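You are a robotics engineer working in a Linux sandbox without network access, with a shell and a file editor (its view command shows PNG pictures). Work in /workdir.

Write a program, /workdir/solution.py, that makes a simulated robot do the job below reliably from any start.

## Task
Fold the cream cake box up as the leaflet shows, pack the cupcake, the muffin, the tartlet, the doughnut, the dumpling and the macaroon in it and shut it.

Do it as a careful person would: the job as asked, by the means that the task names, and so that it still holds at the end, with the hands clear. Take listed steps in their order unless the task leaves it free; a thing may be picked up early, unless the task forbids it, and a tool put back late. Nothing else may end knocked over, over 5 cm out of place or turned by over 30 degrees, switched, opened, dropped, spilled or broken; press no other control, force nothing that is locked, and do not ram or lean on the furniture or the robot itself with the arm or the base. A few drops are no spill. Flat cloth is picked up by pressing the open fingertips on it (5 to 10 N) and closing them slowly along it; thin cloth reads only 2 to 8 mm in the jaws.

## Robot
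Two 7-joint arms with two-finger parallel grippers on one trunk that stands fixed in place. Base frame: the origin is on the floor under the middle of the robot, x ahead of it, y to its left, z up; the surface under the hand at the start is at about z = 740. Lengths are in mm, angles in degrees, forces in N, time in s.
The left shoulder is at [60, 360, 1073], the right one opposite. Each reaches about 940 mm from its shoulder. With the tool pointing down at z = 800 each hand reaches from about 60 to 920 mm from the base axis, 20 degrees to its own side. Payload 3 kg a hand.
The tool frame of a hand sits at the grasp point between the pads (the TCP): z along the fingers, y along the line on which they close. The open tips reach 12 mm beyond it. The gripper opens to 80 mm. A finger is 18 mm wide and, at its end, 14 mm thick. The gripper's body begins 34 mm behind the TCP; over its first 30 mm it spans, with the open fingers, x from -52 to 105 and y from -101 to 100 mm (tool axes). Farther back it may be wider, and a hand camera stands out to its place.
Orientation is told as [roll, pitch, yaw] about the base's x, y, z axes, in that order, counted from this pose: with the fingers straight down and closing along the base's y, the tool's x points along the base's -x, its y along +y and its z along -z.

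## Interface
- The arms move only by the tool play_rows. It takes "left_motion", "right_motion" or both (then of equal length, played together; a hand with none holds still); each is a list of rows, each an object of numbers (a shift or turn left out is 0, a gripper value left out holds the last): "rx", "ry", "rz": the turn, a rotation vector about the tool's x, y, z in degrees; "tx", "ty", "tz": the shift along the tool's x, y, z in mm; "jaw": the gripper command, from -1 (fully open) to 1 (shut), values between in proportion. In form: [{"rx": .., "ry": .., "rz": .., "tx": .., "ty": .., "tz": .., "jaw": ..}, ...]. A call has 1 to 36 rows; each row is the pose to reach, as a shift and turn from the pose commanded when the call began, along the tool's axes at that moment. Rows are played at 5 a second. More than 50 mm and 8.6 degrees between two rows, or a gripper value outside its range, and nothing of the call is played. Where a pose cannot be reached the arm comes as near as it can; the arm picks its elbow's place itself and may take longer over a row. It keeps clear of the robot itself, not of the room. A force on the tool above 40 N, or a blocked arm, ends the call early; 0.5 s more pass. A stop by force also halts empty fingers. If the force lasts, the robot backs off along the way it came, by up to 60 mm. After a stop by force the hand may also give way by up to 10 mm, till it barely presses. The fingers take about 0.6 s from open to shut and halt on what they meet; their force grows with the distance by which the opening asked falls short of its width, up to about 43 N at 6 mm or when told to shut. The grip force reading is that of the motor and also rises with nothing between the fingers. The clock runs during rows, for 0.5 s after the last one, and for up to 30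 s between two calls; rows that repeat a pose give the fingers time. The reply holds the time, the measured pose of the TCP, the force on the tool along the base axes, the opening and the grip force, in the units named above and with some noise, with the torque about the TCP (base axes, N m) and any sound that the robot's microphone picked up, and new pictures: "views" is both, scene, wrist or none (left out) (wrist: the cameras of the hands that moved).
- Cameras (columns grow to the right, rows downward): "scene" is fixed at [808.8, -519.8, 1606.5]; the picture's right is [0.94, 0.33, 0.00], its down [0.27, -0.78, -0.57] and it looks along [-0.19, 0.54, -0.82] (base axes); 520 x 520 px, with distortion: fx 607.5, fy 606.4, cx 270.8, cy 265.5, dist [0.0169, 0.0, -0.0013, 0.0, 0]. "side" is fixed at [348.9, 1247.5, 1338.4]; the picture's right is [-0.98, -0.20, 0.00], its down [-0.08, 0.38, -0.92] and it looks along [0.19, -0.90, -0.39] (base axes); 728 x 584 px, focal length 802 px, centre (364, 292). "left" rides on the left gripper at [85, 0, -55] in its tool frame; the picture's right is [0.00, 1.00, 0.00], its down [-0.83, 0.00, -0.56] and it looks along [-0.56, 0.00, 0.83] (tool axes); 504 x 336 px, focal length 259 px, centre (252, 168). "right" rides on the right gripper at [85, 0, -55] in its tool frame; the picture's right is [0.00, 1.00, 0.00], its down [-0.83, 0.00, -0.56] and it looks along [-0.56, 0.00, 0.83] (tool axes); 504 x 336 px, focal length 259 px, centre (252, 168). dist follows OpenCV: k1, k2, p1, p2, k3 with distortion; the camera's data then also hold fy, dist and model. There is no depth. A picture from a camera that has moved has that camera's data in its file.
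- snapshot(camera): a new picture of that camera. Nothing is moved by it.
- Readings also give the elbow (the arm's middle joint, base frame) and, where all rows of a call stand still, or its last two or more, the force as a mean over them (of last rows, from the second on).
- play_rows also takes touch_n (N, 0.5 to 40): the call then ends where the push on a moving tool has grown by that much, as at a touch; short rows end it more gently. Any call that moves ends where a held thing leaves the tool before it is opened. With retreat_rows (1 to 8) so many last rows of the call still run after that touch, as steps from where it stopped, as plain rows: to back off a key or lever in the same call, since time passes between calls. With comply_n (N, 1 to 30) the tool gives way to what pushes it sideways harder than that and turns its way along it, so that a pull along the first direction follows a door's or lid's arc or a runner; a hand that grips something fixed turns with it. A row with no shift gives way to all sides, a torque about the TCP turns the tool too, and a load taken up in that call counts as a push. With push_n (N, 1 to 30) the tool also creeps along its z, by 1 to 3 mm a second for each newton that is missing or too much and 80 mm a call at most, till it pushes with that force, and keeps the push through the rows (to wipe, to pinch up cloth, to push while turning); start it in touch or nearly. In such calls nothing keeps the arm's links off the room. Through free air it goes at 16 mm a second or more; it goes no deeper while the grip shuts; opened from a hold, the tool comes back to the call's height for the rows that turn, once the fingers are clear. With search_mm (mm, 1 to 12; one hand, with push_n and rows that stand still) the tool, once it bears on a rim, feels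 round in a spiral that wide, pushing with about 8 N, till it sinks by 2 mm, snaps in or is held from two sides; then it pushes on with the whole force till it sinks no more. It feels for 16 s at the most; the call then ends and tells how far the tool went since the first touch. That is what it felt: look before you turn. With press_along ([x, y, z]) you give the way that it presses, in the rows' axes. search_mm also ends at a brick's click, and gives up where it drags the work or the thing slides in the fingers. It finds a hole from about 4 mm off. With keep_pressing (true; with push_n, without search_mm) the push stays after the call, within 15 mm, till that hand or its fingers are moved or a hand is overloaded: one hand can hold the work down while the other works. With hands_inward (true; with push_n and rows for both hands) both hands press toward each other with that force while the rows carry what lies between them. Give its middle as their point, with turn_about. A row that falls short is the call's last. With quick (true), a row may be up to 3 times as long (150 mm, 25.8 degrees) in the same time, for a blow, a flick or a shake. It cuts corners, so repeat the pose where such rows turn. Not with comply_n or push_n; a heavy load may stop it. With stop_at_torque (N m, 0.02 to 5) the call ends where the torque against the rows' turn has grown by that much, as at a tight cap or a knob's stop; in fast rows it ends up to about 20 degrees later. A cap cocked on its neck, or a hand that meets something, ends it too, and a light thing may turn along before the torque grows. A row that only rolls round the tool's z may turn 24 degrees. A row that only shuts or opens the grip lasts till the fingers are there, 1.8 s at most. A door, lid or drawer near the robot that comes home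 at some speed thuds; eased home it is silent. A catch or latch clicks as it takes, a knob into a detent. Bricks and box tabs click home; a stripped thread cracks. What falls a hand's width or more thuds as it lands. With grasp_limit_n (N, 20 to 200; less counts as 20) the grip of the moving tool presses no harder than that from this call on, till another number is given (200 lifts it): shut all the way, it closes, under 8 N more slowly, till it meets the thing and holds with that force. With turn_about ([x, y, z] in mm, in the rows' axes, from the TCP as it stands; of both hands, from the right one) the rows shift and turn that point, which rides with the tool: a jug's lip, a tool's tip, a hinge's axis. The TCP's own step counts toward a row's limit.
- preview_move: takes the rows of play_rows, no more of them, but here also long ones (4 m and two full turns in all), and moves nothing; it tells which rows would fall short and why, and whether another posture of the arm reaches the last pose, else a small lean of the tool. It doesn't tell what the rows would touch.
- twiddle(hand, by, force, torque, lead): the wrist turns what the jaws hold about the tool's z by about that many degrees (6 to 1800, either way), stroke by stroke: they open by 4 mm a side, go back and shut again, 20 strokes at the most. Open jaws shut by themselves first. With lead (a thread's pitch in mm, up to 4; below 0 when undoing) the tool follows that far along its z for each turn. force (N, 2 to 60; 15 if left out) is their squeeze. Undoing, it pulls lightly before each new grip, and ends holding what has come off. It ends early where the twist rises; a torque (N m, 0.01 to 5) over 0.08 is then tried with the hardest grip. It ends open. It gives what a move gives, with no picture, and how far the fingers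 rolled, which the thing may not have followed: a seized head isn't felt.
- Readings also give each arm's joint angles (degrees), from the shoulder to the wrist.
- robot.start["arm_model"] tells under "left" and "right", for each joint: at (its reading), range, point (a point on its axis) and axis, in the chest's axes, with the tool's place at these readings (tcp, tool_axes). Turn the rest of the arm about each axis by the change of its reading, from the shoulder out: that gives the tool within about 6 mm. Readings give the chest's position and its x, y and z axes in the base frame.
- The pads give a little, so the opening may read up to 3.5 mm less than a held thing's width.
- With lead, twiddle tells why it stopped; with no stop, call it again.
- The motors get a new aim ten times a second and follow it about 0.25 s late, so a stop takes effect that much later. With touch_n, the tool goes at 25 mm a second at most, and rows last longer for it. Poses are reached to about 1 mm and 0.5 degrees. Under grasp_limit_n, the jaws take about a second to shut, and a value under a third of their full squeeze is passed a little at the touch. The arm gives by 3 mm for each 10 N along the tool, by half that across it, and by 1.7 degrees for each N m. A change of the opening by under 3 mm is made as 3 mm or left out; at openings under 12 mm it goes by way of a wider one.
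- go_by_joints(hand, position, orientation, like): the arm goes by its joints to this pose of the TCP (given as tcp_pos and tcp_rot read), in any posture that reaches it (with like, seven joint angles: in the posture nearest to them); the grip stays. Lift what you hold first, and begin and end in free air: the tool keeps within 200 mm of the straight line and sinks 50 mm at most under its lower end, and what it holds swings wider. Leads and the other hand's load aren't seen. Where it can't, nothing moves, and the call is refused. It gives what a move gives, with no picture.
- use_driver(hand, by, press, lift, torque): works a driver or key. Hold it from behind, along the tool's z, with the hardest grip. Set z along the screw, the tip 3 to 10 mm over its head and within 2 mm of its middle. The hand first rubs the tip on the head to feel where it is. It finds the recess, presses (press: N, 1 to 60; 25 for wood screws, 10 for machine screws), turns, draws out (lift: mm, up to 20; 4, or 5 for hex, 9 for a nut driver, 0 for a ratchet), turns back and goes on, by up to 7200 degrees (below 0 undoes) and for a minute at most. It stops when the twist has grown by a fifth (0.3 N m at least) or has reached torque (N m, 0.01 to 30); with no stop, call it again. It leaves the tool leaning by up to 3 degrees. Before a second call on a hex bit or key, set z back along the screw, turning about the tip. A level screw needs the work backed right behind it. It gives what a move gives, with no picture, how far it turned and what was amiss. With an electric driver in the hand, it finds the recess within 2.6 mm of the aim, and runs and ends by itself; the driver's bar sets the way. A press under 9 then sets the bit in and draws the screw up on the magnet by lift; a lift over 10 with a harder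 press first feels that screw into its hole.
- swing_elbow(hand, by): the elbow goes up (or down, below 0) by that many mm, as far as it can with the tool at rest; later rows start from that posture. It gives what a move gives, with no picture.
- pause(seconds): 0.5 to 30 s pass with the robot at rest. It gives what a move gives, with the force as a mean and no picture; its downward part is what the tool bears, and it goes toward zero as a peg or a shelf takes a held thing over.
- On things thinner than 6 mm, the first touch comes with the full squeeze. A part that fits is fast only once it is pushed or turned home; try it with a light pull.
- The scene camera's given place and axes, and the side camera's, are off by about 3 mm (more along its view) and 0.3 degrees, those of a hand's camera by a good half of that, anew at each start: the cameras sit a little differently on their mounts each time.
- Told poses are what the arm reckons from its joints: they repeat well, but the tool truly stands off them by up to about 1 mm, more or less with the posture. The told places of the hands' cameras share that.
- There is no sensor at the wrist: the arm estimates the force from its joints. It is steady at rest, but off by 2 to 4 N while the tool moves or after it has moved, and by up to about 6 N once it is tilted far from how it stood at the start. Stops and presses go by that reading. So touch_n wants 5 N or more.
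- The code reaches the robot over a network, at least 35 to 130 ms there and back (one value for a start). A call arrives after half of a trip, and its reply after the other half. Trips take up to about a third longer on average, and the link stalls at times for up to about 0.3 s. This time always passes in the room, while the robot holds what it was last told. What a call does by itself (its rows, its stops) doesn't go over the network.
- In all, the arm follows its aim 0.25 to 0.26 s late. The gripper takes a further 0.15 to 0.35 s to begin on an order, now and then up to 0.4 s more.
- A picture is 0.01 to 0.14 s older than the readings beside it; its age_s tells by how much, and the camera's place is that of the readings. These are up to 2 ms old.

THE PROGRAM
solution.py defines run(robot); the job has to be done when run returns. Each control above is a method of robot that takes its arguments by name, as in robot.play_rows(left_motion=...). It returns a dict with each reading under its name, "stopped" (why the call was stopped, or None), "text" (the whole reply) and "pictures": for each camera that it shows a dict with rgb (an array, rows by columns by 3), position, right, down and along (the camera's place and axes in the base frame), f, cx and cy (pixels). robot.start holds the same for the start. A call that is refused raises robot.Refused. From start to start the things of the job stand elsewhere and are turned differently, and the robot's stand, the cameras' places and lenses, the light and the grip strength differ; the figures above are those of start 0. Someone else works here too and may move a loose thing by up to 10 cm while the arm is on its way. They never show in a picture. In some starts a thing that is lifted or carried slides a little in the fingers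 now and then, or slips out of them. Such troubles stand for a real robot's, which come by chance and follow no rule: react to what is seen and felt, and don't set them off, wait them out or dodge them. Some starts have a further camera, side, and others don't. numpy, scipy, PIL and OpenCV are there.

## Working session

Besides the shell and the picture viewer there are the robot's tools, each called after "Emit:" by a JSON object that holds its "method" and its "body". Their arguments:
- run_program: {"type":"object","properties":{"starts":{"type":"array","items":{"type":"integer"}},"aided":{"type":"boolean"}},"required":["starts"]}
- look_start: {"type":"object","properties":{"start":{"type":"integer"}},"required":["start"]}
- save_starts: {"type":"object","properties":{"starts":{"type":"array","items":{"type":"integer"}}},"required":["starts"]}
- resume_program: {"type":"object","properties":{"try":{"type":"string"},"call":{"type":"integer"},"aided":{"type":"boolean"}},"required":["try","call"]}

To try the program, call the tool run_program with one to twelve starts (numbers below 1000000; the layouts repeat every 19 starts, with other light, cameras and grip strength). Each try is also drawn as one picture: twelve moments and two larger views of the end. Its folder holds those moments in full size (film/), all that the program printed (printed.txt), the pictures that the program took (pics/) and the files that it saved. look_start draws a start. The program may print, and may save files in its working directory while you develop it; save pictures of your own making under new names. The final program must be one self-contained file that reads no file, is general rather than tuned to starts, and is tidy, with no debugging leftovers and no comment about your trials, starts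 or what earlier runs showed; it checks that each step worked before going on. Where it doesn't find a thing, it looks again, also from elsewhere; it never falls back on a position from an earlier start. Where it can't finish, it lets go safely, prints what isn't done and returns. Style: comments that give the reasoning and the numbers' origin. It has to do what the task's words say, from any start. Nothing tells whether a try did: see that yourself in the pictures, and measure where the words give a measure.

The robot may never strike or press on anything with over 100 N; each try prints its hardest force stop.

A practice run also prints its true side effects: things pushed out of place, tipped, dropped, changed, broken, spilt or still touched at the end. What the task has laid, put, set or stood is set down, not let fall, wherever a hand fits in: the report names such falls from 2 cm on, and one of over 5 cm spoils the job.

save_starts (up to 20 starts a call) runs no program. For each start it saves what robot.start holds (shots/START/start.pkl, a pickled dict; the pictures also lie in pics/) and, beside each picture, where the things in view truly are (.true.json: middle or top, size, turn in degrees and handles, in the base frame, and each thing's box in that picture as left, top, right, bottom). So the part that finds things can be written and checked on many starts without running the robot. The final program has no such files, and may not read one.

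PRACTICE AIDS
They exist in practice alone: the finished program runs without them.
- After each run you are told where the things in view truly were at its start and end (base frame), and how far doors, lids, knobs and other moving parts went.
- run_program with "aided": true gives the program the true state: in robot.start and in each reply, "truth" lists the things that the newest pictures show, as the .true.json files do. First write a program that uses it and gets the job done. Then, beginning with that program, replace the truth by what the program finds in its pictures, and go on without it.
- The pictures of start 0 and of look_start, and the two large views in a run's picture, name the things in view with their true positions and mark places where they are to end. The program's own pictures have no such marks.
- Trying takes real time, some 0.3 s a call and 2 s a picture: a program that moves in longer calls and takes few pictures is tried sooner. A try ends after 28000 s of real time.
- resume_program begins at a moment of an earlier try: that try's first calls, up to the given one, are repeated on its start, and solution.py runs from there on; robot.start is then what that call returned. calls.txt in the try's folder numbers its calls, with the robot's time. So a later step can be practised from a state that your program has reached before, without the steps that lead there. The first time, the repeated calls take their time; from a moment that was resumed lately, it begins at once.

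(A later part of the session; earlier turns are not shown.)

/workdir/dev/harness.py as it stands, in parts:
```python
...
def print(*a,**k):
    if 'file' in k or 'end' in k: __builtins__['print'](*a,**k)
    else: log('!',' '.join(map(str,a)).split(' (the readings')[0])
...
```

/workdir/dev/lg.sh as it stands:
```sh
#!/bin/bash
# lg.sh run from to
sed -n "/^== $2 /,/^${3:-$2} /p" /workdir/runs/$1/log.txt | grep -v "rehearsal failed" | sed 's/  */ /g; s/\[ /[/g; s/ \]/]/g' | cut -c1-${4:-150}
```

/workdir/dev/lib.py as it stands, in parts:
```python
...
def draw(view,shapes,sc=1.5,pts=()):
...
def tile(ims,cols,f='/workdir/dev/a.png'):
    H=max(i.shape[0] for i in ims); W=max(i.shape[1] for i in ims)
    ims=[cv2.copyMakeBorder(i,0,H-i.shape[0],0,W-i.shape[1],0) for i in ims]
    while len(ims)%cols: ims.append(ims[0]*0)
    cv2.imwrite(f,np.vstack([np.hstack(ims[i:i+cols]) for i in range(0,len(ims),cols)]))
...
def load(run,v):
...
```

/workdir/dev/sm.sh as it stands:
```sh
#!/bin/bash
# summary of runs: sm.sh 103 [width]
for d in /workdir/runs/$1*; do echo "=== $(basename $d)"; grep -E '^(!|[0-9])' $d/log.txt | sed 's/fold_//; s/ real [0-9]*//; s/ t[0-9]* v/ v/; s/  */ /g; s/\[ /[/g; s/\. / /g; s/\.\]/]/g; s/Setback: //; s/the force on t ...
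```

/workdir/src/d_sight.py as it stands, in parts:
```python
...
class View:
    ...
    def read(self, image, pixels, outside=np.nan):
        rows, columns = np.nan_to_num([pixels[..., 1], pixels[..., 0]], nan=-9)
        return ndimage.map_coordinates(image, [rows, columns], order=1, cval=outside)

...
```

```bash
cd /workdir && cat dev/harness.py && cat dev/dry.py && dev/sm.sh 103 140
```

```text
# ---- dev harness
import pickle, time
np.set_printoptions(suppress=True, linewidth=200, precision=1)
KEEP=('mounts','table','leaflet','loose','boxed','things','guesses','clicks')
FOOD=('cupcake','muffin','tartlet','doughnut','dumpling','macaroon')
SHORT=lambda k:''.join(w[0] for w in k.split()).upper() if ' ' in k else k
def log(*a):
    with open('log.txt','a') as f: print(*a,file=f)
def print(*a,**k):
    if 'file' in k or 'end' in k: __builtins__['print'](*a,**k)
    else: log('!',' '.join(map(str,a)).split(' (the readings')[0])
class Dev(Job):
    def __init__(s,robot):
        if 'arm_model' not in robot.start: robot.start['arm_model']=STATE['arm_model']
        super().__init__(robot); s.marks=[]; s.t0=time.time(); s.T={}; s.nl=0; s.shown=[]
        if STATE:
            s.aim={h:Pose(*p) for h,p in STATE['aim'].items()}; s.box=Box(*STATE['box']); s.__dict__.update(STATE['keep'])
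            h=STATE['holder']; s.holder=h and Option(h[0],[Pose(*h[1])],0,h[2])
    def state(s,name=''):
        h=s.holder
        return pickle.loads(pickle.dumps(dict(name=name,t=s.reply['time_s'],aim={k:tuple(v) for k,v in s.aim.items()},box=s.box and (*s.box.origin[:2],s.box.yaw,s.box.angles),keep={k:getattr(s,k) for k in KEEP},holder=h and (h.hand,tuple(h.poses[0]),h.how),arm_model=s.robot.start['arm_model'],reply={k:v for k,v in s.reply.items() if k not in('pictures','truth')})))
    def mark(s,name):
        s.marks.append(s.state(name)); pickle.dump(s.marks,open('marks.pkl','wb'))
    def views(s,*names):
        out=[]; s.T={}
        for n in names:
            r=s.robot.snapshot(camera=n); t=r.get('truth') or []; t=t if isinstance(t,list) else t['things']
            s.T.update({x['name'].replace('cream cake box ',''):x for x in t}); out.append(View(n,r['pictures'][n],s.mounts[n]))
        s.nl+=1; pickle.dump(dict(pics={v.name:v.picture for v in out},T=s.T,state=s.state()),open(f'v{s.nl:03}.pkl','wb'))
        return out
    def errors(s):
        T=s.T; o=''
        if 'cream cake box' in T:
            b=T['cream cake box']; e=np.r_[-s.box.local(np.r_[b['centre'][:2],740])[:2],s.box.yaw-b['yaw']]
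            if abs(e).max()>2.8 or b['tilt']: o+=f" POSE ERR {e} tilt {b['tilt']}"
        bad={SHORT(k):(round(s.box.angles[k]),t['now']) for k,t in T.items() if 'now' in t and abs(t['now']-s.box.angles[k])>(4 if 'ear' not in k and k not in FRONT[1:] else 9)}
        P=s.loose+s.boxed; pe=[(f,round(min([np.linalg.norm(p-T[f]['centre'][:2]) for p in P]+[999]))) for f in FOOD if f in T]
        pe=[x for x in pe if x[1]>15]
        return o+(f' ANG ERR {bad}' if bad else '')+(f' FOOD ERR {pe}' if pe else '')
    def confirm(s,*h):
        b=s.box; v=super().confirm(*h); log(' confirm v%d'%s.nl,b.local(s.box.origin)[:2],round(s.box.yaw-b.yaw,1),s.errors()); return v
    def survey(s):
        super().survey(); print('survey',s.box.origin[:2],round(s.box.yaw,1),len(s.loose),s.errors()); s.mark('survey')
    def attempt(s,stroke,*a):
        b=s.box; tag=stroke.__name__+' '+' '.join(SHORT(x) for x in a if isinstance(x,str)); log('==',len(s.marks),tag)
        super().attempt(stroke,*a)
        ch=' '.join(f'{SHORT(k)}={v:.0f}' for k,v in s.box.angles.items() if abs(v-b.angles[k])>2.5); mv=np.r_[b.local(s.box.origin)[:2],s.box.yaw-b.yaw]
        line=f"{len(s.marks)} {tag} t{s.reply['time_s']:.0f} v{s.nl}: {ch}"+(f' moved {mv.round()}' if abs(mv).max()>3 else '')+(f' food {len(s.loose)}+{len(s.boxed)}' if len(s.loose)!=6 else '')+s.errors()
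        log(line,'real',round(time.time()-s.t0)); s.mark(tag)
    def play(s,rows,step=45,**k):
        try: super().play(rows,step,**k)
        finally:
            for h in rows:
                p=s.pose(h); F=s.force(h)
                if s.box and (np.linalg.norm(F)>4.5 or p.p[2]<790): log(' ',h[0],s.reply['time_s'],s.box.local(p.p),'e',(p.p-rows[h][-1].p)@s.box.axes,'F',F@s.box.axes,'w',p.w,s.reply[h+'_grip_force'],'| oF',s.force(OTHER[h])@s.box.axes)
    def take(s,reply,moved=()):
        ex=[l for l in reply['text'].split('\n') if l and not l.startswith(('time_s','left_','right_','chest','stops so','left joints','right joints'))]
        if ex: log('  TXT',str(ex)[:400])
        super().take(reply,moved)
    def rehearse(s,legs):
        rb=s.robot; txt=[]
        class W:
            Refused=rb.Refused
            def preview_move(_,**k):
                try: r=rb.preview_move(**k)
                except rb.Refused as e: txt.append(str(e)); raise
                txt.append(str(len(k['left_motion']))+' rows '+r['text'].replace('\n',' ').replace('the arm would meet','').replace('would fall short','')); return r
        s.robot=W()
        try: ok=super().rehearse(legs)
        finally: s.robot=rb
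        d=lambda h,p:(h[0],s.box.local(p.p).round().astype(int).tolist(),round(s.arms[h].yaw(p)-s.box.yaw),round(np.degrees(np.arcsin(p.R[2,0]))))
        if not ok: log('  (rehearsal failed)',[d(h,w[-1]) for h,w in legs[-2:]],txt[0][:260])
        return ok
    def set_up(s,*a):
        t=time.process_time(); c=super().set_up(*a)
        d=lambda o:(o.hand,round(s.arms[o.hand].yaw(o.poses[0])-s.box.yaw),round(np.degrees(np.arcsin(o.poses[0].R[2,0]))))
        log('  PAIR',d(c),s.box.local(c.poses[0].p).round(),'hold',d(s.holder),s.holder.how,round(time.process_time()-t,1),'s cpu')
        return c
    def grip_lightly(s,h,p):
        super().grip_lightly(h,p); T=s.T; f=min([f for f in FOOD if f in T],key=lambda f:np.linalg.norm(p.p[:2]-T[f]['centre'][:2]),default=None)
        log('  GRIP',f,h,f and ((p.p-T[f]['centre'])@p.R)[:2],round(np.degrees(np.arcsin(p.R[2,0]))),s.aim[h].w,s.pose(h).w,s.reply[h+'_grip_force'])
    def reckon_anew(s,h):
        a=s.aim[h]; super().reckon_anew(h)
        if a is not s.aim[h]: log('  RECKON',h,s.aim[h].p-a.p,round(57*abs(s.aim[h].R-a.R).max(),1))
    def see(s,*cams,tag=''):
        T={}
        for n in cams:
            t=s.robot.snapshot(camera=n).get('truth') or []; T.update({SHORT(x['name'].replace('cream cake box ','')):round(x['now']) for x in t if 'now' in x})
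        old=s.__dict__.setdefault('seen',{}); h=cams[0]; p=s.pose(h)
        print(tag,s.box.local(p.p).round()[1 if abs(s.box.local(p.p)[0])<25 else 0:],'F',(s.force(h)@s.box.axes).round(),'w',p.w,' '.join(f'{k}={v}' for k,v in T.items() if old.get(k,0)!=v)); old.update(T)
# dry run of planning on saved starts: strokes are taken to succeed
import sys,os
G={}; exec(open('/workdir/solution.py').read(),G); globals().update({k:v for k,v in G.items() if not k.startswith('__')})
class Fake:
    Refused=KeyError
    def __init__(s,n):
        s.start=pickle.load(open(f'/workdir/shots/{n}/start.pkl','rb')); s.r=dict(s.start); s.r['text']=''; s.r['stopped']=None
    def preview_move(s,**k): return s.r
    def pause(s,**k): s.r['time_s']+=k['seconds']; return s.r
    def play_rows(s,**k):
        for h in HANDS:
            if h+'_motion' not in k: continue
            p=np.array(s.r[h+'_tcp_pos']); R=Rotation.from_euler('xyz',s.r[h+'_tcp_rot'],degrees=True).as_matrix()@DOWNWARD; P0,S0=p,R
            for w in k[h+'_motion']:
                P=p+R@[w['tx'],w['ty'],w['tz']]; S=R@Rotation.from_rotvec([w['rx'],w['ry'],w['rz']],degrees=True).as_matrix()
                assert np.linalg.norm(P-P0)<50 and np.degrees(Rotation.from_matrix(S0.T@S).magnitude())<8.6,(P-P0,np.degrees(Rotation.from_matrix(S0.T@S).magnitude()))
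                P0,S0=P,S; s.r[h+'_grip_width']=40*(1-w['jaw'])
            s.r[h+'_wrist_force']=[0,0,25]; s.r[h+'_grip_force']=2; s.r[h+'_tcp_pos']=P; s.r[h+'_tcp_rot']=Rotation.from_matrix(S@DOWNWARD).as_euler('xyz',degrees=True); n=len(k[h+'_motion'])
        s.r['time_s']=round(s.r['time_s']+0.6+n/5,1)
        return s.r
class Dry(Dev):
    def survey(s):
        V=[View(n,s.robot.start['pictures'][n],s.mounts[n]) for n in CAMERAS]
        s.box=fit_box(V,search_box(V,Box(570,150,0),(200,200,56)),mounts=True); s.note_leaflet(V); s.table=find_table(V); s.note_pastries(V); s.look_round(300); s.look_out(); s.after={}
    def views(s,*n): return [None]*len(n)
    def centre_on(s,h,pose):
        s.src=pose.p[:2]; s.avoid([p for p in s.loose+s.boxed if np.linalg.norm(p-pose.p[:2])>CUP]); return pose
    def go_for_pastry(s):
        h,a,b=super().go_for_pastry(); s.dst=b.p; print(' ',h[0],round(np.degrees(np.arcsin(a.R[2,0]))),round(s.arms[h].yaw(b)-s.box.yaw),s.box.local(b.p)[:2].round(),end=''); return h,a,b
    def pack_one(s):
        super().pack_one(); s.loose=[p for p in s.loose if np.linalg.norm(p-s.src)>5]; (s.boxed if s.dst[2]>762 else s.loose).append(s.dst[:2]); s.avoid(s.loose+s.boxed)
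    def shut_lid(s): super().shut_lid(); print(' shut',s.box.origin[:2],round(s.box.yaw),end='')
    def mark(s,n): s.marks.append(0)
    def confirm(s,*h): return [None]*2
    def lean_in(s,*a): pass
    def look(s): s.box=s.box.bent(s.after); s.after={}; s.look_out()
    def slide(s,p): super().slide(p); s.box=Box(*p,s.box.angles); print(' ->',p.round(),end='')
    def set_up(s,st,moving,*a):
        c=super().set_up(st,moving,*a); s.after={k:max(3,.63*(v-7.4)) for k,v in moving.items()}
        if moving.get('front wall')==90: s.after={**moving,'left side':89,'right side':89,'left front ear':90,'right front ear':90}
        if moving.get('back wall') in (0,8): s.after.update({'back wall':8,'lid':0})
        if moving.get('back wall',0)>80: s.after={'back wall':52,'lid':20} if moving['lid']>20 else {'back wall':45,'lid':5}
        return c
    def attempt(s,stroke,*a):
        b=s.box; Job.attempt(s,stroke,*a)
        log('==',stroke.__name__,a)
if os.path.exists('/workdir/dev/dry2.py'): exec(open('/workdir/dev/dry2.py').read())
import builtins; print=G['print']=builtins.print
G['Dev']=Dry; G['empty_handed']=lambda *a:False; G['find_boxed']=lambda *a:[]
os.chdir('/tmp'); open('log.txt','w')
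for n in sys.argv[1:]:
    print('=====',n,end=''); r=Fake(int(n)); t=time.time(); G['run'](r); print(' t',r.r['time_s'],'cpu',round(time.time()-t),flush=True)
# Notes (dev only)
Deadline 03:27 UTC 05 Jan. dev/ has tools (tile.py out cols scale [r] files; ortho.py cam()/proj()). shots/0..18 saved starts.
Leaflet: 2 sides up, 3 four ears in, 4 front wall up, 5 roll wall top+inner wall over (tabs in slots), 6 back wall+lid up, 7 wings+flap in, 8 shut (wings, flap inside).
Box frame: origin floor centre, u = box x (away from robot, "right"), v = toward lid (robot's left). table z=740, card 3 thick (hinges z=741.3). yaw -24..43, centre x 446..700, y 63..302
 side hinge u=+-99, edge 141, v +-74.5; ears hinge v=+-73.3, u 101..139, front to v=-128 (chamfer (139,-110)-(128,-128)), back to 125 ((139,104)-(129,125))
 front wall hinge v=-76.5, top hinge -119.6, inner hinge -126.3, inner edge -166, tabs to -169 at |u| 38..70; slots v=-69.7+-2, |u| 36..72
 back hinge 76.5, lid hinge 119.7, flap hinge 263.5, flap edge 298 (u 88->77); wing hinge u=94.4 edge 128.3, v 128(round to 167)..257(244 at edge)
 inside (goal) 171x116 at v=+2. Pastries d=46, h 24..31, in paper cups, on robot's right. Leaflet (420 wide,265 high) stands ~300 beyond box; its foot ~200 from box centre.
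Hand = Franka hand: tip block x+-9,y 14,z -6.5..12; finger root y w/2+11..26 at z -41..-21; body x+-31(+-17 at ends) y+-102 z -34..-105; block x -52..-28 z -42..-77; camera cube x 72..110 z -47..-80; link7 r44 to z=-275.
Self-collision avoidance does NOT protect hand-vs-hand (hit 53 N once) -> use own model dev/kin.py. After a stop "commanded pose is now the measured one". truth is a list.
Touching bare table at 25mm/s gives 40 N spike -> use 1-2 mm rows. Fingertip on table at TCP z=752.
Top view (dev/top.py): leaflet can be 45 mm from right side; pastries 10 mm from front tabs or beside right side (start 2); table edge 0-120 mm from left side.
When a row falls short (self-collision margin ~42 mm in my sphere model) commanded pose becomes the reached one.
Exp: closed finger x-face pushing edge 8N + lift => slips (only 3 deg). Blank creeps under one-point hold.
Right arm reach (vertical tool) ~800 from its shoulder (60,-360): often can't reach far/back part of box -> prefer ONE-hand methods.
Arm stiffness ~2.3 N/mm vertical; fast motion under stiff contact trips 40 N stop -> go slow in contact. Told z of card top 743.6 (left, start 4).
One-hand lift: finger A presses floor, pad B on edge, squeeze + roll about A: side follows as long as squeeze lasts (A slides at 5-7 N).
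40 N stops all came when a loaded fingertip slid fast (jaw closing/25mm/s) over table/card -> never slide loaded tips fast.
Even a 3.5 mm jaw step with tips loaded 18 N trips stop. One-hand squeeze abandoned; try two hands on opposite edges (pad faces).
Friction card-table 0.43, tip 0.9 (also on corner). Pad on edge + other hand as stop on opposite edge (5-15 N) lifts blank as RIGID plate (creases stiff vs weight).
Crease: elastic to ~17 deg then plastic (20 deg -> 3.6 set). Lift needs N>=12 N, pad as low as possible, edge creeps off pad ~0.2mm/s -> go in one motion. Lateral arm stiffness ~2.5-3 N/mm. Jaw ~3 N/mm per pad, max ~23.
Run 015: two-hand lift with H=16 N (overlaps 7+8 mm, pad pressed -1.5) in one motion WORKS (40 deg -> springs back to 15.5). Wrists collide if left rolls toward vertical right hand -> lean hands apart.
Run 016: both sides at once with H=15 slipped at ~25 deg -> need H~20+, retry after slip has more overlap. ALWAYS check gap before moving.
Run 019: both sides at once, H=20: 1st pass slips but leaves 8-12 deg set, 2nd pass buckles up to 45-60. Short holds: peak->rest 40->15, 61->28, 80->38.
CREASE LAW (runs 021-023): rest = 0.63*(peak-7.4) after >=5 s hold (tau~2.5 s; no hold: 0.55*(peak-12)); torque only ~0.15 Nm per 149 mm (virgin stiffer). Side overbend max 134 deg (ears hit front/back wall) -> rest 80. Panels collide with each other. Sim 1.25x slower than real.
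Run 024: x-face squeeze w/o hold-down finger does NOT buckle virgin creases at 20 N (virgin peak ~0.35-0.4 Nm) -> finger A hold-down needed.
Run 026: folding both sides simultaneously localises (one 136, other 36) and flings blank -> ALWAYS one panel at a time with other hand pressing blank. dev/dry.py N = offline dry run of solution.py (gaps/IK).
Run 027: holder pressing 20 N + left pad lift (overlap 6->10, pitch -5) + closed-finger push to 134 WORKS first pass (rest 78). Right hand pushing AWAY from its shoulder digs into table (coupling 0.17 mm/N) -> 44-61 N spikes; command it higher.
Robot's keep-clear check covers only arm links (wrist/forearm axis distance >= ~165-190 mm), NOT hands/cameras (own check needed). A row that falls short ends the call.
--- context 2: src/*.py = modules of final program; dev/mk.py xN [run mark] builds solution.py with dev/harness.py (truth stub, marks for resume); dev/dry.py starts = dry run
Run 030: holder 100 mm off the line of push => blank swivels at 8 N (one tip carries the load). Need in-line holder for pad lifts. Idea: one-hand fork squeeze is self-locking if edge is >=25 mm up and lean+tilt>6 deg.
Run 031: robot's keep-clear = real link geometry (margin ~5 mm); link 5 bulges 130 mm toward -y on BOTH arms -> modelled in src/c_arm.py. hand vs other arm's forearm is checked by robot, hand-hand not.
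< truncated lines 176-185 >
...=110 (tabs 44 long ride on floor) but tabs do not drop by themselves.
=== 103_start0
! survey [571.9 116.5] 1.1 6 |1 slide v4: moved [-14 35 -1]|2 side RS v6: RS=13|3 side RS v8: RS=31|4 side LS v10: LS=13|5 side LS v12: LS=29|6 side RS v14: RS=83 RFE=-8 RBE=-7|7 side LS v16: LS=86 LFE=-13 LBE=-12|8 ear LFE v18: LS=82 LFE=74|9 ear RFE v20: RS=80 RFE=74|10 ear LBE v22: LBE=78|11 ear RBE v24: RBE=78|12 front v26: FW=6 WT=-6 ANG ERR {WT: (-6, 4.6), FW: (6, 0.2)}|13 front v28: FW=16 WT=2 IW=4 ANG ERR {WT: (2, 14.7), FW: (16, 10.2)}|! stopped in row 8 (right hand): the force on the tool changed by as much as was asked; the commanded pose now lies on the rows line, as far|14 front v30: FW=47 WT=22 IW=36 moved [-0 50 -0] ANG ERR {IW: (36, 1.4), WT: (22, 50.4)}|! the card is not pinned|15 front v31: ANG ERR {IW: (36, 1.4), WT: (22, 50.4), LFE: (74, 83.0)}|! the card is not pinned|16 front v32: ANG ERR {IW: (36, 1.4), WT: (22, 50.4), LFE: (74, 83.0)}|! the card is not pinned|17 front v33: ANG ERR {IW: (36, 1.4), WT: (22, 50.4), LFE: (74, 83.0)}|! the card is not pinned|18 front v34: ANG ERR {IW: (36, 1.4), WT: (22, 50.4), LFE: (74, 83.0)}|! UNFINISHED the front wall does not stay folded
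=== 103_start1
! survey [551.6 116.1] -9.0 6 POSE ERR [-0.1 -2 -0 ] tilt 0|1 slide v4: moved [-18 11 1]|2 side RS v6: RS=18|3 side RS v8: RS=34|4 side LS v10: LS=19 POSE ERR [-0.3 -2 -0.3] tilt 0|5 side RS v12: RS=84 RFE=-8 RBE=-8 POSE ERR [-0.6 -2 -0.3] tilt 0|! stopped in row 26 (right hand): 40 N|6 side LS v14: LS=72 LFE=6 LBE=-10 moved [19 4 1] POSE ERR [-10.4 -2.3 -2.5] tilt 0 ANG ERR {LBE: (-10, 0.1)}|! the box has been moved|7 side LS v16: moved [5 0 1] POSE ERR [-5.9 -2.1 -1.7] tilt 0 ANG ERR {LBE: (-10, 0.1)}|8 side LS v18: LS=44 LFE=0 LBE=-1 moved [6 0 2] POSE ERR [-0.6 -1.9 -0.2] tilt 0|9 side LS v20: LS=86 LFE=-15 LBE=-14 POSE ERR [0 -1.7 -0.2] tilt 0|10 ear LFE v22: LS=83 LFE=75 POSE ERR [-0.5 -2.2 -0.2] tilt 0|11 ear RFE v24: RS=81 RFE=72|12 ear LBE v26: LBE=80|13 ear RBE v28: RBE=78|14 front v30: FW=4 WT=-3 POSE ERR [0.1 -1.7 -0.1] tilt 0|15 front v32: FW=18 WT=1 ANG ERR {WT: (1, 13.0), FW: (18, 12.0)}|16 front v34: FW=90 WT=85 IW=95 LS=89 LFE=90 RS=89 RFE=90|17 on_lid LLW v36: BW=8 POSE ERR [-0.7 -2.1 0.1] tilt 0|18 on_lid LLW v38: BW=3 LLW=43 POSE ERR [-0.2 -1.6 -0.2] tilt 0|19 on_lid LLW v40: LLW=87|20 on_lid RLW v42: BW=12 POSE ERR [0 -2.8 0.1] tilt 0|21 on_lid RLW v44: BW=2 RLW=41 POSE ERR [0.1 -2.1 0.4] tilt 0|22 on_lid RLW v46: RLW=89 POSE ERR [-0.2 -1.6 -0.5] tilt 0|23 on_lid LF v48: LF=47 POSE ERR [-0.2 -2 0.4] tilt 0|24 raise_lid v50: BW=34 lid=5 POSE ERR [-0.5 -2 0.4] tilt 0
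=== 103_start2
! survey [509.8 100.4] 2.8 6 POSE ERR [1.8 -0.7 -0.2] tilt 0|1 slide v4: moved [5 73 -5]|2 side RS v6: RS=17 POSE ERR [1.9 -0.7 -0.4] tilt 0|3 side RS v8: RS=34|4 side LS v10: LS=17|5 side LS v12: LS=28 FOOD ERR [(tartlet, 12)]|! the box has been moved|6 side RS v14: FOOD ERR [(tartlet, 12)]|! the box has been moved|7 side RS v16: FOOD ERR [(tartlet, 12)]|8 side RS v18: RS=83 RFE=-5 RBE=-5 moved [-3 0 0] POSE ERR [2.1 -0.9 0.2] tilt 0 FOOD ERR [(tartlet, 12)]|9 side LS v20: LS=87 LFE=-22 LBE=-20 FOOD ERR [(tartlet, 12)]|10 ear LFE v22: LS=82 LFE=75 POSE ERR [1.9 -0.8 0.1] tilt 0 FOOD ERR [(tartlet, 12)]|11 ear RFE v24: RS=79 RFE=74 FOOD ERR [(tartlet, 14)]|12 ear LBE v26: LBE=81 FOOD ERR [(tartlet, 14)]|13 ear RBE v28: RBE=76 POSE ERR [1.8 -0.7 0.1] tilt 0 FOOD ERR [(tartlet, 14)]|14 front v30: FW=5 WT=-3 moved [-4 -3 -0] POSE ERR [1.8 -0.8 -0 ] tilt 0 ANG ERR {WT: (-3, 7.1), FW: (5, 0.1)} FOOD ERR [(tartlet, 14)]|15 front v32: FW=14 WT=22 IW=14 moved [-5 -2 -1] POSE ERR [2.1 -0.8 -0.1] tilt 0 ANG ERR {IW: (14, 0.7), WT: (22, 34.4)} FOOD ERR [(tartlet,|! a pose was out of reach|16 front v34: FW=38 WT=46 IW=-7 moved [1 78 -1] ANG ERR {WT: (46, 35.8)} FOOD ERR [(cupcake, 8), (tartlet, 14)]|! stopped in row 7 (right hand): 43 N|17 front v36: FW=47 WT=49 IW=-2 moved [2 61 1] POSE ERR [1.6 -1.5 -0.3] tilt 0 FOOD ERR [(cupcake, 11), (tartlet, 14)]|18 front v38: FW=90 WT=85 IW=95 LS=89 LFE=90 RS=89 RFE=90 POSE ERR [2.2 -0.7 -0.3] tilt 0 FOOD ERR [(cupcake, 11), (tartlet, 14)]|19 slide v40: moved [-23 -99 -2] POSE ERR [1.6 -0.6 -0.3] tilt 0 FOOD ERR [(cupcake, 11), (tartlet, 14)]|20 on_lid LLW v42: BW=8 FOOD ERR [(cupcake, 11), (tartlet, 14)]|21 on_lid LLW v44: BW=4 LLW=39 FOOD ERR [(cupcake, 11), (tartlet, 14)]|22 on_lid LLW v46: LLW=88 FOOD ERR [(cupcake, 11), (tartlet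, 14)]|23 on_lid RLW v48: BW=11 POSE ERR [1.9 -1 0.1] tilt 0 FOOD ERR [(cupcake, 11), (tartlet, 14)]|24 on_lid RLW v50: BW=4 RLW=20 FOOD ERR [(cupcake, 11), (tartlet, 14)]|25 on_lid RLW v52: RLW=44 POSE ERR [1.8 -0.7 0.1] tilt 0 FOOD ERR [(cupcake, 11), (tartlet, 14)]|26 on_lid RLW v54: RLW=88 POSE ERR [1.6 0 -0 ] tilt 0 FOOD ERR [(cupcake, 11), (tartlet, 14)]|27 on_lid LF v56: LF=48 FOOD ERR [(cupcake, 11), (tartlet, 14)]|28 raise_lid v58: BW=23 lid=24 FOOD ERR [(cupcake, 11), (tartlet, 14)]
=== 103_start3
! survey [699.1 170.1] -16.3 6 FOOD ERR [(doughnut, 10)]|1 slide v4: moved [-50 -0 2] FOOD ERR [(macaroon, 7)]|2 side RS v6: RS=17 FOOD ERR [(macaroon, 7)]|3 side RS v8: RS=34 FOOD ERR [(macaroon, 7)]|4 side LS v10: LS=17 FOOD ERR [(macaroon, 7)]|5 side LS v12: LS=32 FOOD ERR [(macaroon, 7)]|6 side RS v14: RS=83 RFE=-4 RBE=-4 FOOD ERR [(macaroon, 7)]|7 side LS v16: LS=86 LFE=-10 LBE=-10 FOOD ERR [(macaroon, 7)]|8 ear LFE v18: LS=81 LFE=159 FOOD ERR [(macaroon, 7)]|9 ear RFE v20: RS=79 RFE=15 ANG ERR {RFE: (15, 73.9)} FOOD ERR [(macaroon, 7)]|10 ear RFE v22: RFE=147 ANG ERR {RFE: (147, 74.6)} FOOD ERR [(macaroon, 7)]|11 ear LBE v24: LBE=80 ANG ERR {RFE: (147, 74.6)} FOOD ERR [(macaroon, 7)]|! the box has been moved|12 ear RBE v26: moved [7 1 1] POSE ERR [-2 0.2 0.1] tilt 0 ANG ERR {RFE: (147, 74.7)} FOOD ERR [(macaroon, 7)]|13 ear RBE v28: RBE=76 ANG ERR {RFE: (147, 74.7)} FOOD ERR [(macaroon, 7)]|14 front v30: FW=4 WT=-3 ANG ERR {RFE: (147, 74.6)} FOOD ERR [(macaroon, 7)]|15 front v32: FW=17 WT=4 ANG ERR {RFE: (147, 74.6), FW: (17, 12.2)} FOOD ERR [(macaroon, 7)]|! the hands found no room at the front wall|16 front v34: moved [-18 10 2] ANG ERR {RFE: (147, 74.5), FW: (17, 12.2)} FOOD ERR [(macaroon, 7)]|! stopped in row 10 (right hand): the force on the tool changed by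 as much as was asked; the commanded pose now lies on the rows line, as fa|17 front v36: FW=47 WT=31 IW=26 moved [2 58 -1] ANG ERR {IW: (26, 1.5), WT: (31, 48.3), RFE: (147, 80.8)} FOOD ERR [(macaroon, 7)]|! the card is not pinned|18 front v37: ANG ERR {IW: (26, 1.5), WT: (31, 48.3), RFE: (147, 80.8)} FOOD ERR [(macaroon, 7)]|! the card is not pinned|19 front v38: ANG ERR {IW: (26, 1.5), WT: (31, 48.3), RFE: (147, 80.8)} FOOD ERR [(macaroon, 7)]|! the card is not pinned|20 front v39: ANG ERR {IW: (26, 1.5), WT: (31, 48.3), RFE: (147, 80.8)} FOOD ERR [(macaroon, 7)]|! UNFINISHED the front wall does not stay folded
```

```bash
cd /workdir && dev/lg.sh 103_start0 14 15 200; echo; cat runs/104_start0/log.txt | cut -c1-170 | tail -32
```

```text
== 14 fold_front 
 l 566.0 [0.2 100.1 27.6] e [0.2 -0.1 -1.2] F [-0. 1.2 1.] w 0.0 33.4 | oF [-1.1 1. 2.1]
 l 572.9 [0.4 99.8 17.] e [2.7 -0.8 6.9] F [1.3 0.2 17.6] w 0.0 33.9 | oF [-0.5 0.3 3.4]
 l 573.8 [0.4 99.8 16.9] e [3.9 -1. 10.4] F [2.5 1.3 24.5] w 0.0 33.2 | oF [-0.4 0.3 3.4]
 confirm v29 [1. 1.2] 0.1 ANG ERR {'WT': (2, 14.7), 'FW': (16, 10.0)}
 PAIR ('right', 180, 0) [-1. -200. 74.] hold ('left', -90, -17) (0, 105) 2.8 s cpu
 r 575.4 [-0.4 -199.4 32.7] e [-0.4 -0.6 -0.8] F [-1.3 0.6 2.4] w 27.8 0.1 | oF [2.3 0.8 24.5]
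 r 579.3 [0.5 -65.5 61.6] e [0.5 1.2 2.6] F [0.7 0.8 7.3] w 27.8 0.8 | oF [2.2 0.9 25.1]
 TXT ["stopped in row 8 (right hand): the force on the tool changed by as much as was asked; the commanded pose now lies on the row's line, as far along as the tool 
 r 581.6 [1. -62.1 57.] e [1. 2.2 38.] F [-0.3 0.1 5.8] w 28.2 0.7 | oF [-1.7 3.3 7.2]
! Setback: stopped in row 8 (right hand): the force on the tool changed by as much as was asked; the commanded pose now lies on the row's line, as far along as the tool got
 l 583.1 [4.8 98.4 34.9] e [4. -1.2 9.7] F [-0.4 2.6 2.] w 0.0 33.0 | oF [-0.8 0.6 5.2]
14 fold_front t592 v30: FW=47 WT=22 IW=36 moved [-0. 50. -0.] ANG ERR {'IW': (36, 1.4), 'WT': (22, 50.4)} real 615
== 15 fold_front 
 l 599.4 [4.4 99.6 38.5] e [4.4 -0.6 9.7] F [-1.9 1.7 2.7] w 0.0 33.0 | oF [-1.6 -1.6 1.8]
 l 606.3 [2.2 99.8 20.] e [4.5 -0.5 9.9] F [0.5 0.7 0.1] w 0.0 33.0 | oF [-0.4 -1.9 2.6]
! Setback: the card is not pinned
 l 607.8 [6.4 99. 37.5] e [4.1 -0.8 9.5] F [-0.2 1.1 1.7] w 0.0 33.5 | oF [-0.4 -2.1 2.5]
15 fold_front t616 v31: ANG ERR {'IW': (36, 1.4), 'WT': (22, 50.4), 'LFE': (74, 83.0)} real 634

== 0 fold_front 
  l 565.6 [  0.1 100.   27.4] e [ 0.1 -0.2 -1.4] F [-0.2  3.4  1.6] w 0.0 33.4 | oF [-1.2  1.   1.5]
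  l 572.3 [ 0.4 99.9 17. ] e [ 2.7 -0.7  6.9] F [ 0.7  2.1 20. ] w 0.0 33.1 | oF [-0.7  0.6  3.4]
  l 573.3 [ 0.3 99.9 17. ] e [ 3.4 -0.8  9.3] F [ 3.8  0.7 24.2] w 0.0 32.9 | oF [-0.8  0.6  3.3]
 confirm v1 [1.3 1.2] 0.2  ANG ERR {'WT': (2, 14.7), 'FW': (16, 10.2)}
  PAIR ('right', 180, 0) [  -2. -200.   74.] hold ('left', -90, -17) (0, 105) 2.9 s cpu
  r 574.9 [   0.5 -198.8   32.8] e [ 0.5 -0.  -0.7] F [-1.  -1.   2.6] w 27.8 0.1 | oF [ 3.8  0.4 24. ]
  r 575.8 [   0.1 -192.1   33.3] e [ 0.1 -1.2 -0.2] F [-0.6 -1.7  1.1] w 27.8 0.1 | oF [ 3.8  0.3 24.2]
!  [-192.   33.] F [-1. -2.  1.] w 27.8 WT=15 LBE=81 RBE=80 FW=10 RFE=74
  r 577.1 [   0.4 -177.5   56.1] e [ 0.4 -1.5  0.2] F [-0.2 -4.7  2.4] w 27.5 0.1 | oF [ 4.8 -0.1 23.1]
!  [-178.   56.] F [-0. -5.  2.] w 27.5 IW=6 WT=25 FW=19
  r 578.7 [   0.5 -148.8   71.9] e [ 0.5 -1.2  0.8] F [-0.5 -5.9  3.7] w 27.5 0.0 | oF [ 4.   0.1 24.3]
!  [-149.   72.] F [-1. -6.  4.] w 27.5 IW=13 WT=50 FW=25
  r 579.8 [   0.5 -125.9   78. ] e [ 0.5 -2.  -0. ] F [ 0.6 -5.   1.4] w 27.5 0.0 | oF [ 4.1  0.2 23.9]
!  [-126.   78.] F [ 1. -5.  1.] w 27.5 IW=12 WT=65 FW=37
!  [-100.   83.] F [ 3. -3.  2.] w 27.5 IW=9 WT=61 FW=62 RFE=81
  r 582.0 [  0.6 -76.8  77. ] e [0.6 0.1 0.4] F [-0.7 -3.1  4.8] w 27.8 0.1 | oF [ 3.8  0.7 24. ]
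!  [-77.  77.] F [-1. -3.  5.] w 27.8 WT=62 FW=81 RFE=95
  r 583.2 [  0.7 -65.9  61.6] e [0.7 0.8 2.6] F [-0.3  0.8  8.2] w 27.8 0.1 | oF [ 3.5  0.5 24.5]
!  [-66.  62.] F [-0.  1.  8.] w 27.8 WT=74 IW=13 FW=89 RFE=104 LFE=101
  r 584.3 [  0.9 -64.   59. ] e [0.9 0.3 3. ] F [ 0.  -0.6  8.1] w 27.8 0.0 | oF [ 3.5  1.1 24.3]
! 44 [-64.  59.] F [ 0. -1.  8.] w 27.8 WT=77 IW=12 FW=91 RFE=106 LFE=104
  r 585.4 [  1.  -63.8  56.6] e [1.  0.5 3.6] F [0.2 0.5 9.6] w 27.8 0.2 | oF [ 3.8  0.8 24.2]
! 41 [-64.  57.] F [ 0.  1. 10.] w 27.8 WT=82 RFE=105 LFE=102
  r 586.5 [  0.9 -63.9  55.9] e [0.9 0.4 5.9] F [-1.3 -1.2 13.9] w 27.8 0.3 | oF [ 4.   0.7 23.9]
! 38 [-64.  56.] F [-1. -1. 14.] w 27.8 WT=84
  r 587.6 [  0.9 -64.7  50.5] e [ 0.9 -0.4  3.5] F [-0.1 -0.5  8.4] w 27.8 0.0 | oF [ 2.9  1.1 24.8]
! 35 [-65.  50.] F [-0. -1.  8.] w 27.8 WT=98 IW=11 RFE=92 LFE=92
  r 588.8 [  0.9 -64.3  47.7] e [0.9 0.  4.7] F [-0.8 -2.7 12.2] w 27.8 0.4 | oF [ 3.8  0.9 23.8]
! 31 [-64.  48.] F [-1. -3. 12.] w 27.8 WT=99 IW=15 RFE=91 LFE=91
  r 589.9 [  0.9 -64.1  43.9] e [0.9 0.2 4.9] F [-0.  -3.1 13. ] w 28.2 1.4 | oF [ 3.9  1.  24.3]
! 27 [-64.  44.] F [-0. -3. 13.] w 28.2 IW=23 RFE=90 LFE=90
```

```bash
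cd /workdir && dev/lg.sh 103_start2 16 18 260; echo; dev/lg.sh 103_start1 16 16 200
```

```text
== 16 fold_front 
 l 677.2 [-73. 100.2 25.9] e [-3. 0.1 -2.9] F [1.8 -0.1 -0.2] w 0.0 26.6 | oF [-1.4 -0.4 0.5]
 l 684.1 [-73.4 100.4 17.1] e [-1.1 -0.1 7.] F [3.3 -1.6 31.8] w 0.0 26.6 | oF [0. 0.6 0.7]
 l 684.9 [-73.3 100.4 17.1] e [-1.3 -0. 6.] F [0. -1.6 29.6] w 0.0 26.8 | oF [0. 0.6 0.8]
 confirm v33 [0.3 0.8] 0.0 POSE ERR [2.4 -0. -0.1] tilt 0 ANG ERR {'IW': (14, 0.7), 'WT': (22, 34.4)} FOOD ERR [('cupcake', 54), ('tartlet', 14)]
 PAIR ('right', 180, 0) [-0. -188. 74.] hold ('left', -90, -17) (-70, 105) 2.7 s cpu
 TXT ['right hand out of reach, approached as far as the arm can: row 13 (row 13: the arm would meet the other arm; short by 5.0 mm and 0.0 degrees)']
! Setback: a pose was out of reach
 l 690.8 [-77.2 100. 22.2] e [-3.7 0.3 -2.9] F [0.9 0.6 -1.3] w 0.0 26.8 | oF [-1.3 -1.2 3.]
16 fold_front t700 v34: FW=38 WT=46 IW=-7 moved [1. 78. -1.] ANG ERR {'WT': (46, 35.8)} FOOD ERR [('cupcake', 8), ('tartlet', 14)] real 718
== 17 fold_front 
 l 711.5 [-73.6 104.5 27.] e [-3.6 -0.2 -2.6] F [1.4 0.9 -0.5] w 0.0 26.6 | oF [-1.3 -0.7 -0.4]
 l 718.3 [-73.5 104.9 18.] e [-1.2 0.4 7.1] F [0.6 -0.2 32.] w 0.0 26.8 | oF [-0.7 0.2 0.8]
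 l 719.1 [-73.5 104.9 18.] e [-1.6 0.4 6.] F [-0.6 -0.9 29.] w 0.0 26.6 | oF [-0.4 0.2 0.9]
 confirm v35 [-0.6 -0.9] -0.4 ANG ERR {'WT': (46, 35.8)} FOOD ERR [('cupcake', 8), ('tartlet', 14)]
 PAIR ('right', 180, 0) [2. -156. 94.] hold ('left', 90, 35) (-70, 105) 2.8 s cpu
 r 723.3 [1.5 -68.2 63.6] e [1.5 -1.5 4.6] F [-0.4 -12.3 11.2] w 26.0 0.0 | oF [0.3 1. 27.1]
 TXT ['stopped in row 7 (right hand): the force on the tool passed its limit at 43 N (the readings are from after the stop); the commanded pose is now the measured o
 r 725.2 [3.9 -64.4 64.1] e [3.9 -0.1 45.1] F [-0.8 -1.8 5.7] w 27.5 0.0 | oF [1. 3.2 3.1]
! Setback: stopped in row 7 (right hand): the force on the tool passed its limit at 43 N
 l 726.4 [-73.7 107.6 24.3] e [-0.6 -0.8 -2.] F [1.2 0.7 -3.3] w 0.0 26.4 | oF [-0.8 0.5 6.1]
17 fold_front t739 v36: FW=47 WT=49 IW=-2 moved [2. 61. 1.] POSE ERR [1.6 -1.5 -0.3] tilt 0 FOOD ERR [('cupcake', 11), ('tartlet', 14)] real 754
== 18 fold_front 
 l 746.5 [-0.5 99.2 27.9] e [-0.5 -0.9 -0.9] F [2.5 0.2 0.4] w 0.0 17.4 | oF [-0.8 -0.2 -0.1]
 l 753.2 [0.3 98.6 16.9] e [2.6 -1.1 6.8] F [4. -0.3 20.8] w 0.0 16.6 | oF [-1.1 -0.2 -0.7]
 l 754.2 [0.3 98.6 16.8] e [3.3 -1. 8.7] F [2.6 -0.8 26.9] w 0.0 17.9 | oF [-1.2 -0.3 -0.8]
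 confirm v37 [1.3 2.4] 0.3 POSE ERR [2.9 1. -0.1] tilt 0 FOOD ERR [('cupcake', 11), ('tartlet', 14)]
 PAIR ('right', 180, 0) [-2. -143. 99.] hold ('left', -90, -17) (0, 105) 2.9 s cpu
 r 758.3 [0.4 -68.1 61.1] e [0.4 -1.4 2.1] F [-1.9 -7.1 11.1] w 27.2 0.1 | oF [4.8 0.7 25.7]
 r 763.1 [-0.9 -64.5 15.4] e [-0.9 -0.2 -3.6] F [-0.9 1.7 -0.1] w 29.0 2.4 | oF [4.2 0.7 26.2]
 r 765.3 [-1.8 -71.3 16.9] e [-1.8 0.5 -2.1] F [-1.8 3.2 1.6] w 16.5 14.1 | oF [2.8 -0.7 26.6]
 r 768.1 [-0.9 -74.6 16.] e [-0.9 -1.1 -3.] F [-0.2 3.3 0.3] w 9.2 12.1 | oF [2.9 -0.7 26.6]
 r 769.9 [-0.7 -74.4 15.3] e [-0.7 -0.9 4.3] F [-5.2 -6.8 15.8] w 9.5 11.6 | oF [3.5 -0.3 25.5]
 TXT ['heard: click, click']
 r 772.8 [-0.9 -67.8 16.6] e [-0.9 -1.5 -3.4] F [-0.6 -0.9 -1.2] w 24.0 0.1 | oF [2.7 -0.5 26.5]
 r 778.8 [-1.4 -74.7 58.] e [0.9 2.4 12.5] F [-1.3 -2.5 28.2] w 0.0 26.4 | oF [3.7 0.1 25.1]
 l 782.4 [-1.2 95. 23.] e [-0.5 -1.4 -1.8] F [1.3 0.9 -2.4] w 0.0 17.3 | oF [0.7 0.6 -0.5]
18 fold_front t791 v38: FW=90 WT=85 IW=95 LS=89 LFE=90 RS=89 RFE=90 POSE ERR [2.2 -0.7 -0.3] tilt 0 FOOD ERR [('cupcake', 11), ('tartlet', 14)] real 810

== 16 fold_front 
 l 630.4 [-0.4 99.1 27.8] e [-0.4 -1.1 -1.] F [1.1 2.5 -2.2] w 0.0 25.8 | oF [1.7 1.1 -0.4]
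 l 637.1 [-0.1 99.5 16.9] e [2.2 -1. 6.8] F [2.2 1.8 17.] w 0.0 25.8 | oF [1.7 0.2 0.5]
 l 638.2 [-0.2 99.5 16.8] e [3.4 -1.2 10.7] F [3.9 2.4 23.7] w 0.0 25.5 | oF [1.7 0.2 0.5]
 confirm v33 [1.4 -0.5] 0.2 POSE ERR [0.4 -2.1 0.] tilt 0 ANG ERR {'WT': (1, 13.0), 'FW': (18, 12.0)}
 PAIR ('right', 180, 0) [-2. -198. 74.] hold ('left', -90, -17) (0, 105) 2.2 s cpu
 r 639.8 [-0.4 -199.1 33.5] e [-0.4 -0.3 -0.3] F [2.4 0.2 0.3] w 28.2 0.1 | oF [3.8 2.3 24.]
 r 643.7 [0.8 -65.8 62.3] e [0.8 0.9 3.3] F [1.6 0.4 6.8] w 28.2 0.2 | oF [4. 2.1 23.4]
 r 648.4 [0.1 -62.4 19.1] e [0.1 1.9 0.1] F [2.8 3.7 0.6] w 28.5 2.8 | oF [3.9 2.2 23.6]
 r 651.1 [-0.8 -70.1 19.8] e [-0.8 1.7 0.8] F [3. 4.4 -0.2] w 14.1 3.7 | oF [3.3 1.2 24.4]
 r 653.9 [-0.4 -72.8 18.6] e [-0.4 0.7 -0.4] F [1.1 4. -0.7] w 9.3 12.8 | oF [2.9 1.2 24.]
 r 655.6 [-0.3 -72.8 16.9] e [-0.3 0.7 5.9] F [-4.4 -4.4 12.4] w 9.3 13.7 | oF [3.6 1.6 23.3]
 r 658.3 [0. -66.3 20.3] e [0. 0. 0.3] F [0.2 -0.9 -1.2] w 24.3 0.0 | oF [2.8 1.5 23.9]
 TXT ['heard: click, click']
 r 664.2 [-1.5 -73.6 57.8] e [1.6 2.9 12.3] F [0.8 -1.8 27.2] w 0.0 22.3 | oF [3.7 1.5 23.]
 l 667.5 [-1.4 98.8 24.4] e [0.1 -0.5 -0.6] F [-0.4 1.7 -0.7] w 0.0 25.1 | oF [-0.5 -0.4 -1.4]
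16 fold_front t677 v34: FW=90 WT=85 IW=95 LS=89 LFE=90 RS=89 RFE=90 real 700
```

```bash
cd /workdir && cat > dev/t.py <<'E'
exec(open('/workdir/dev/lib.py').read())
ims=[]
for v in (18,20):
    s,V,T=load('103_start3',v)
    print({k:t['now'] for k,t in T.items() if 'now' in t and 'ear' in k})
    ims+= [draw(x,[],1.3) for x in V[1:]]
tile(ims,2)
E
python3 dev/t.py
```

```text
{'right front ear': -4.1, 'left back ear': -10.0}
{'right front ear': 73.9, 'left back ear': -10.0}
```

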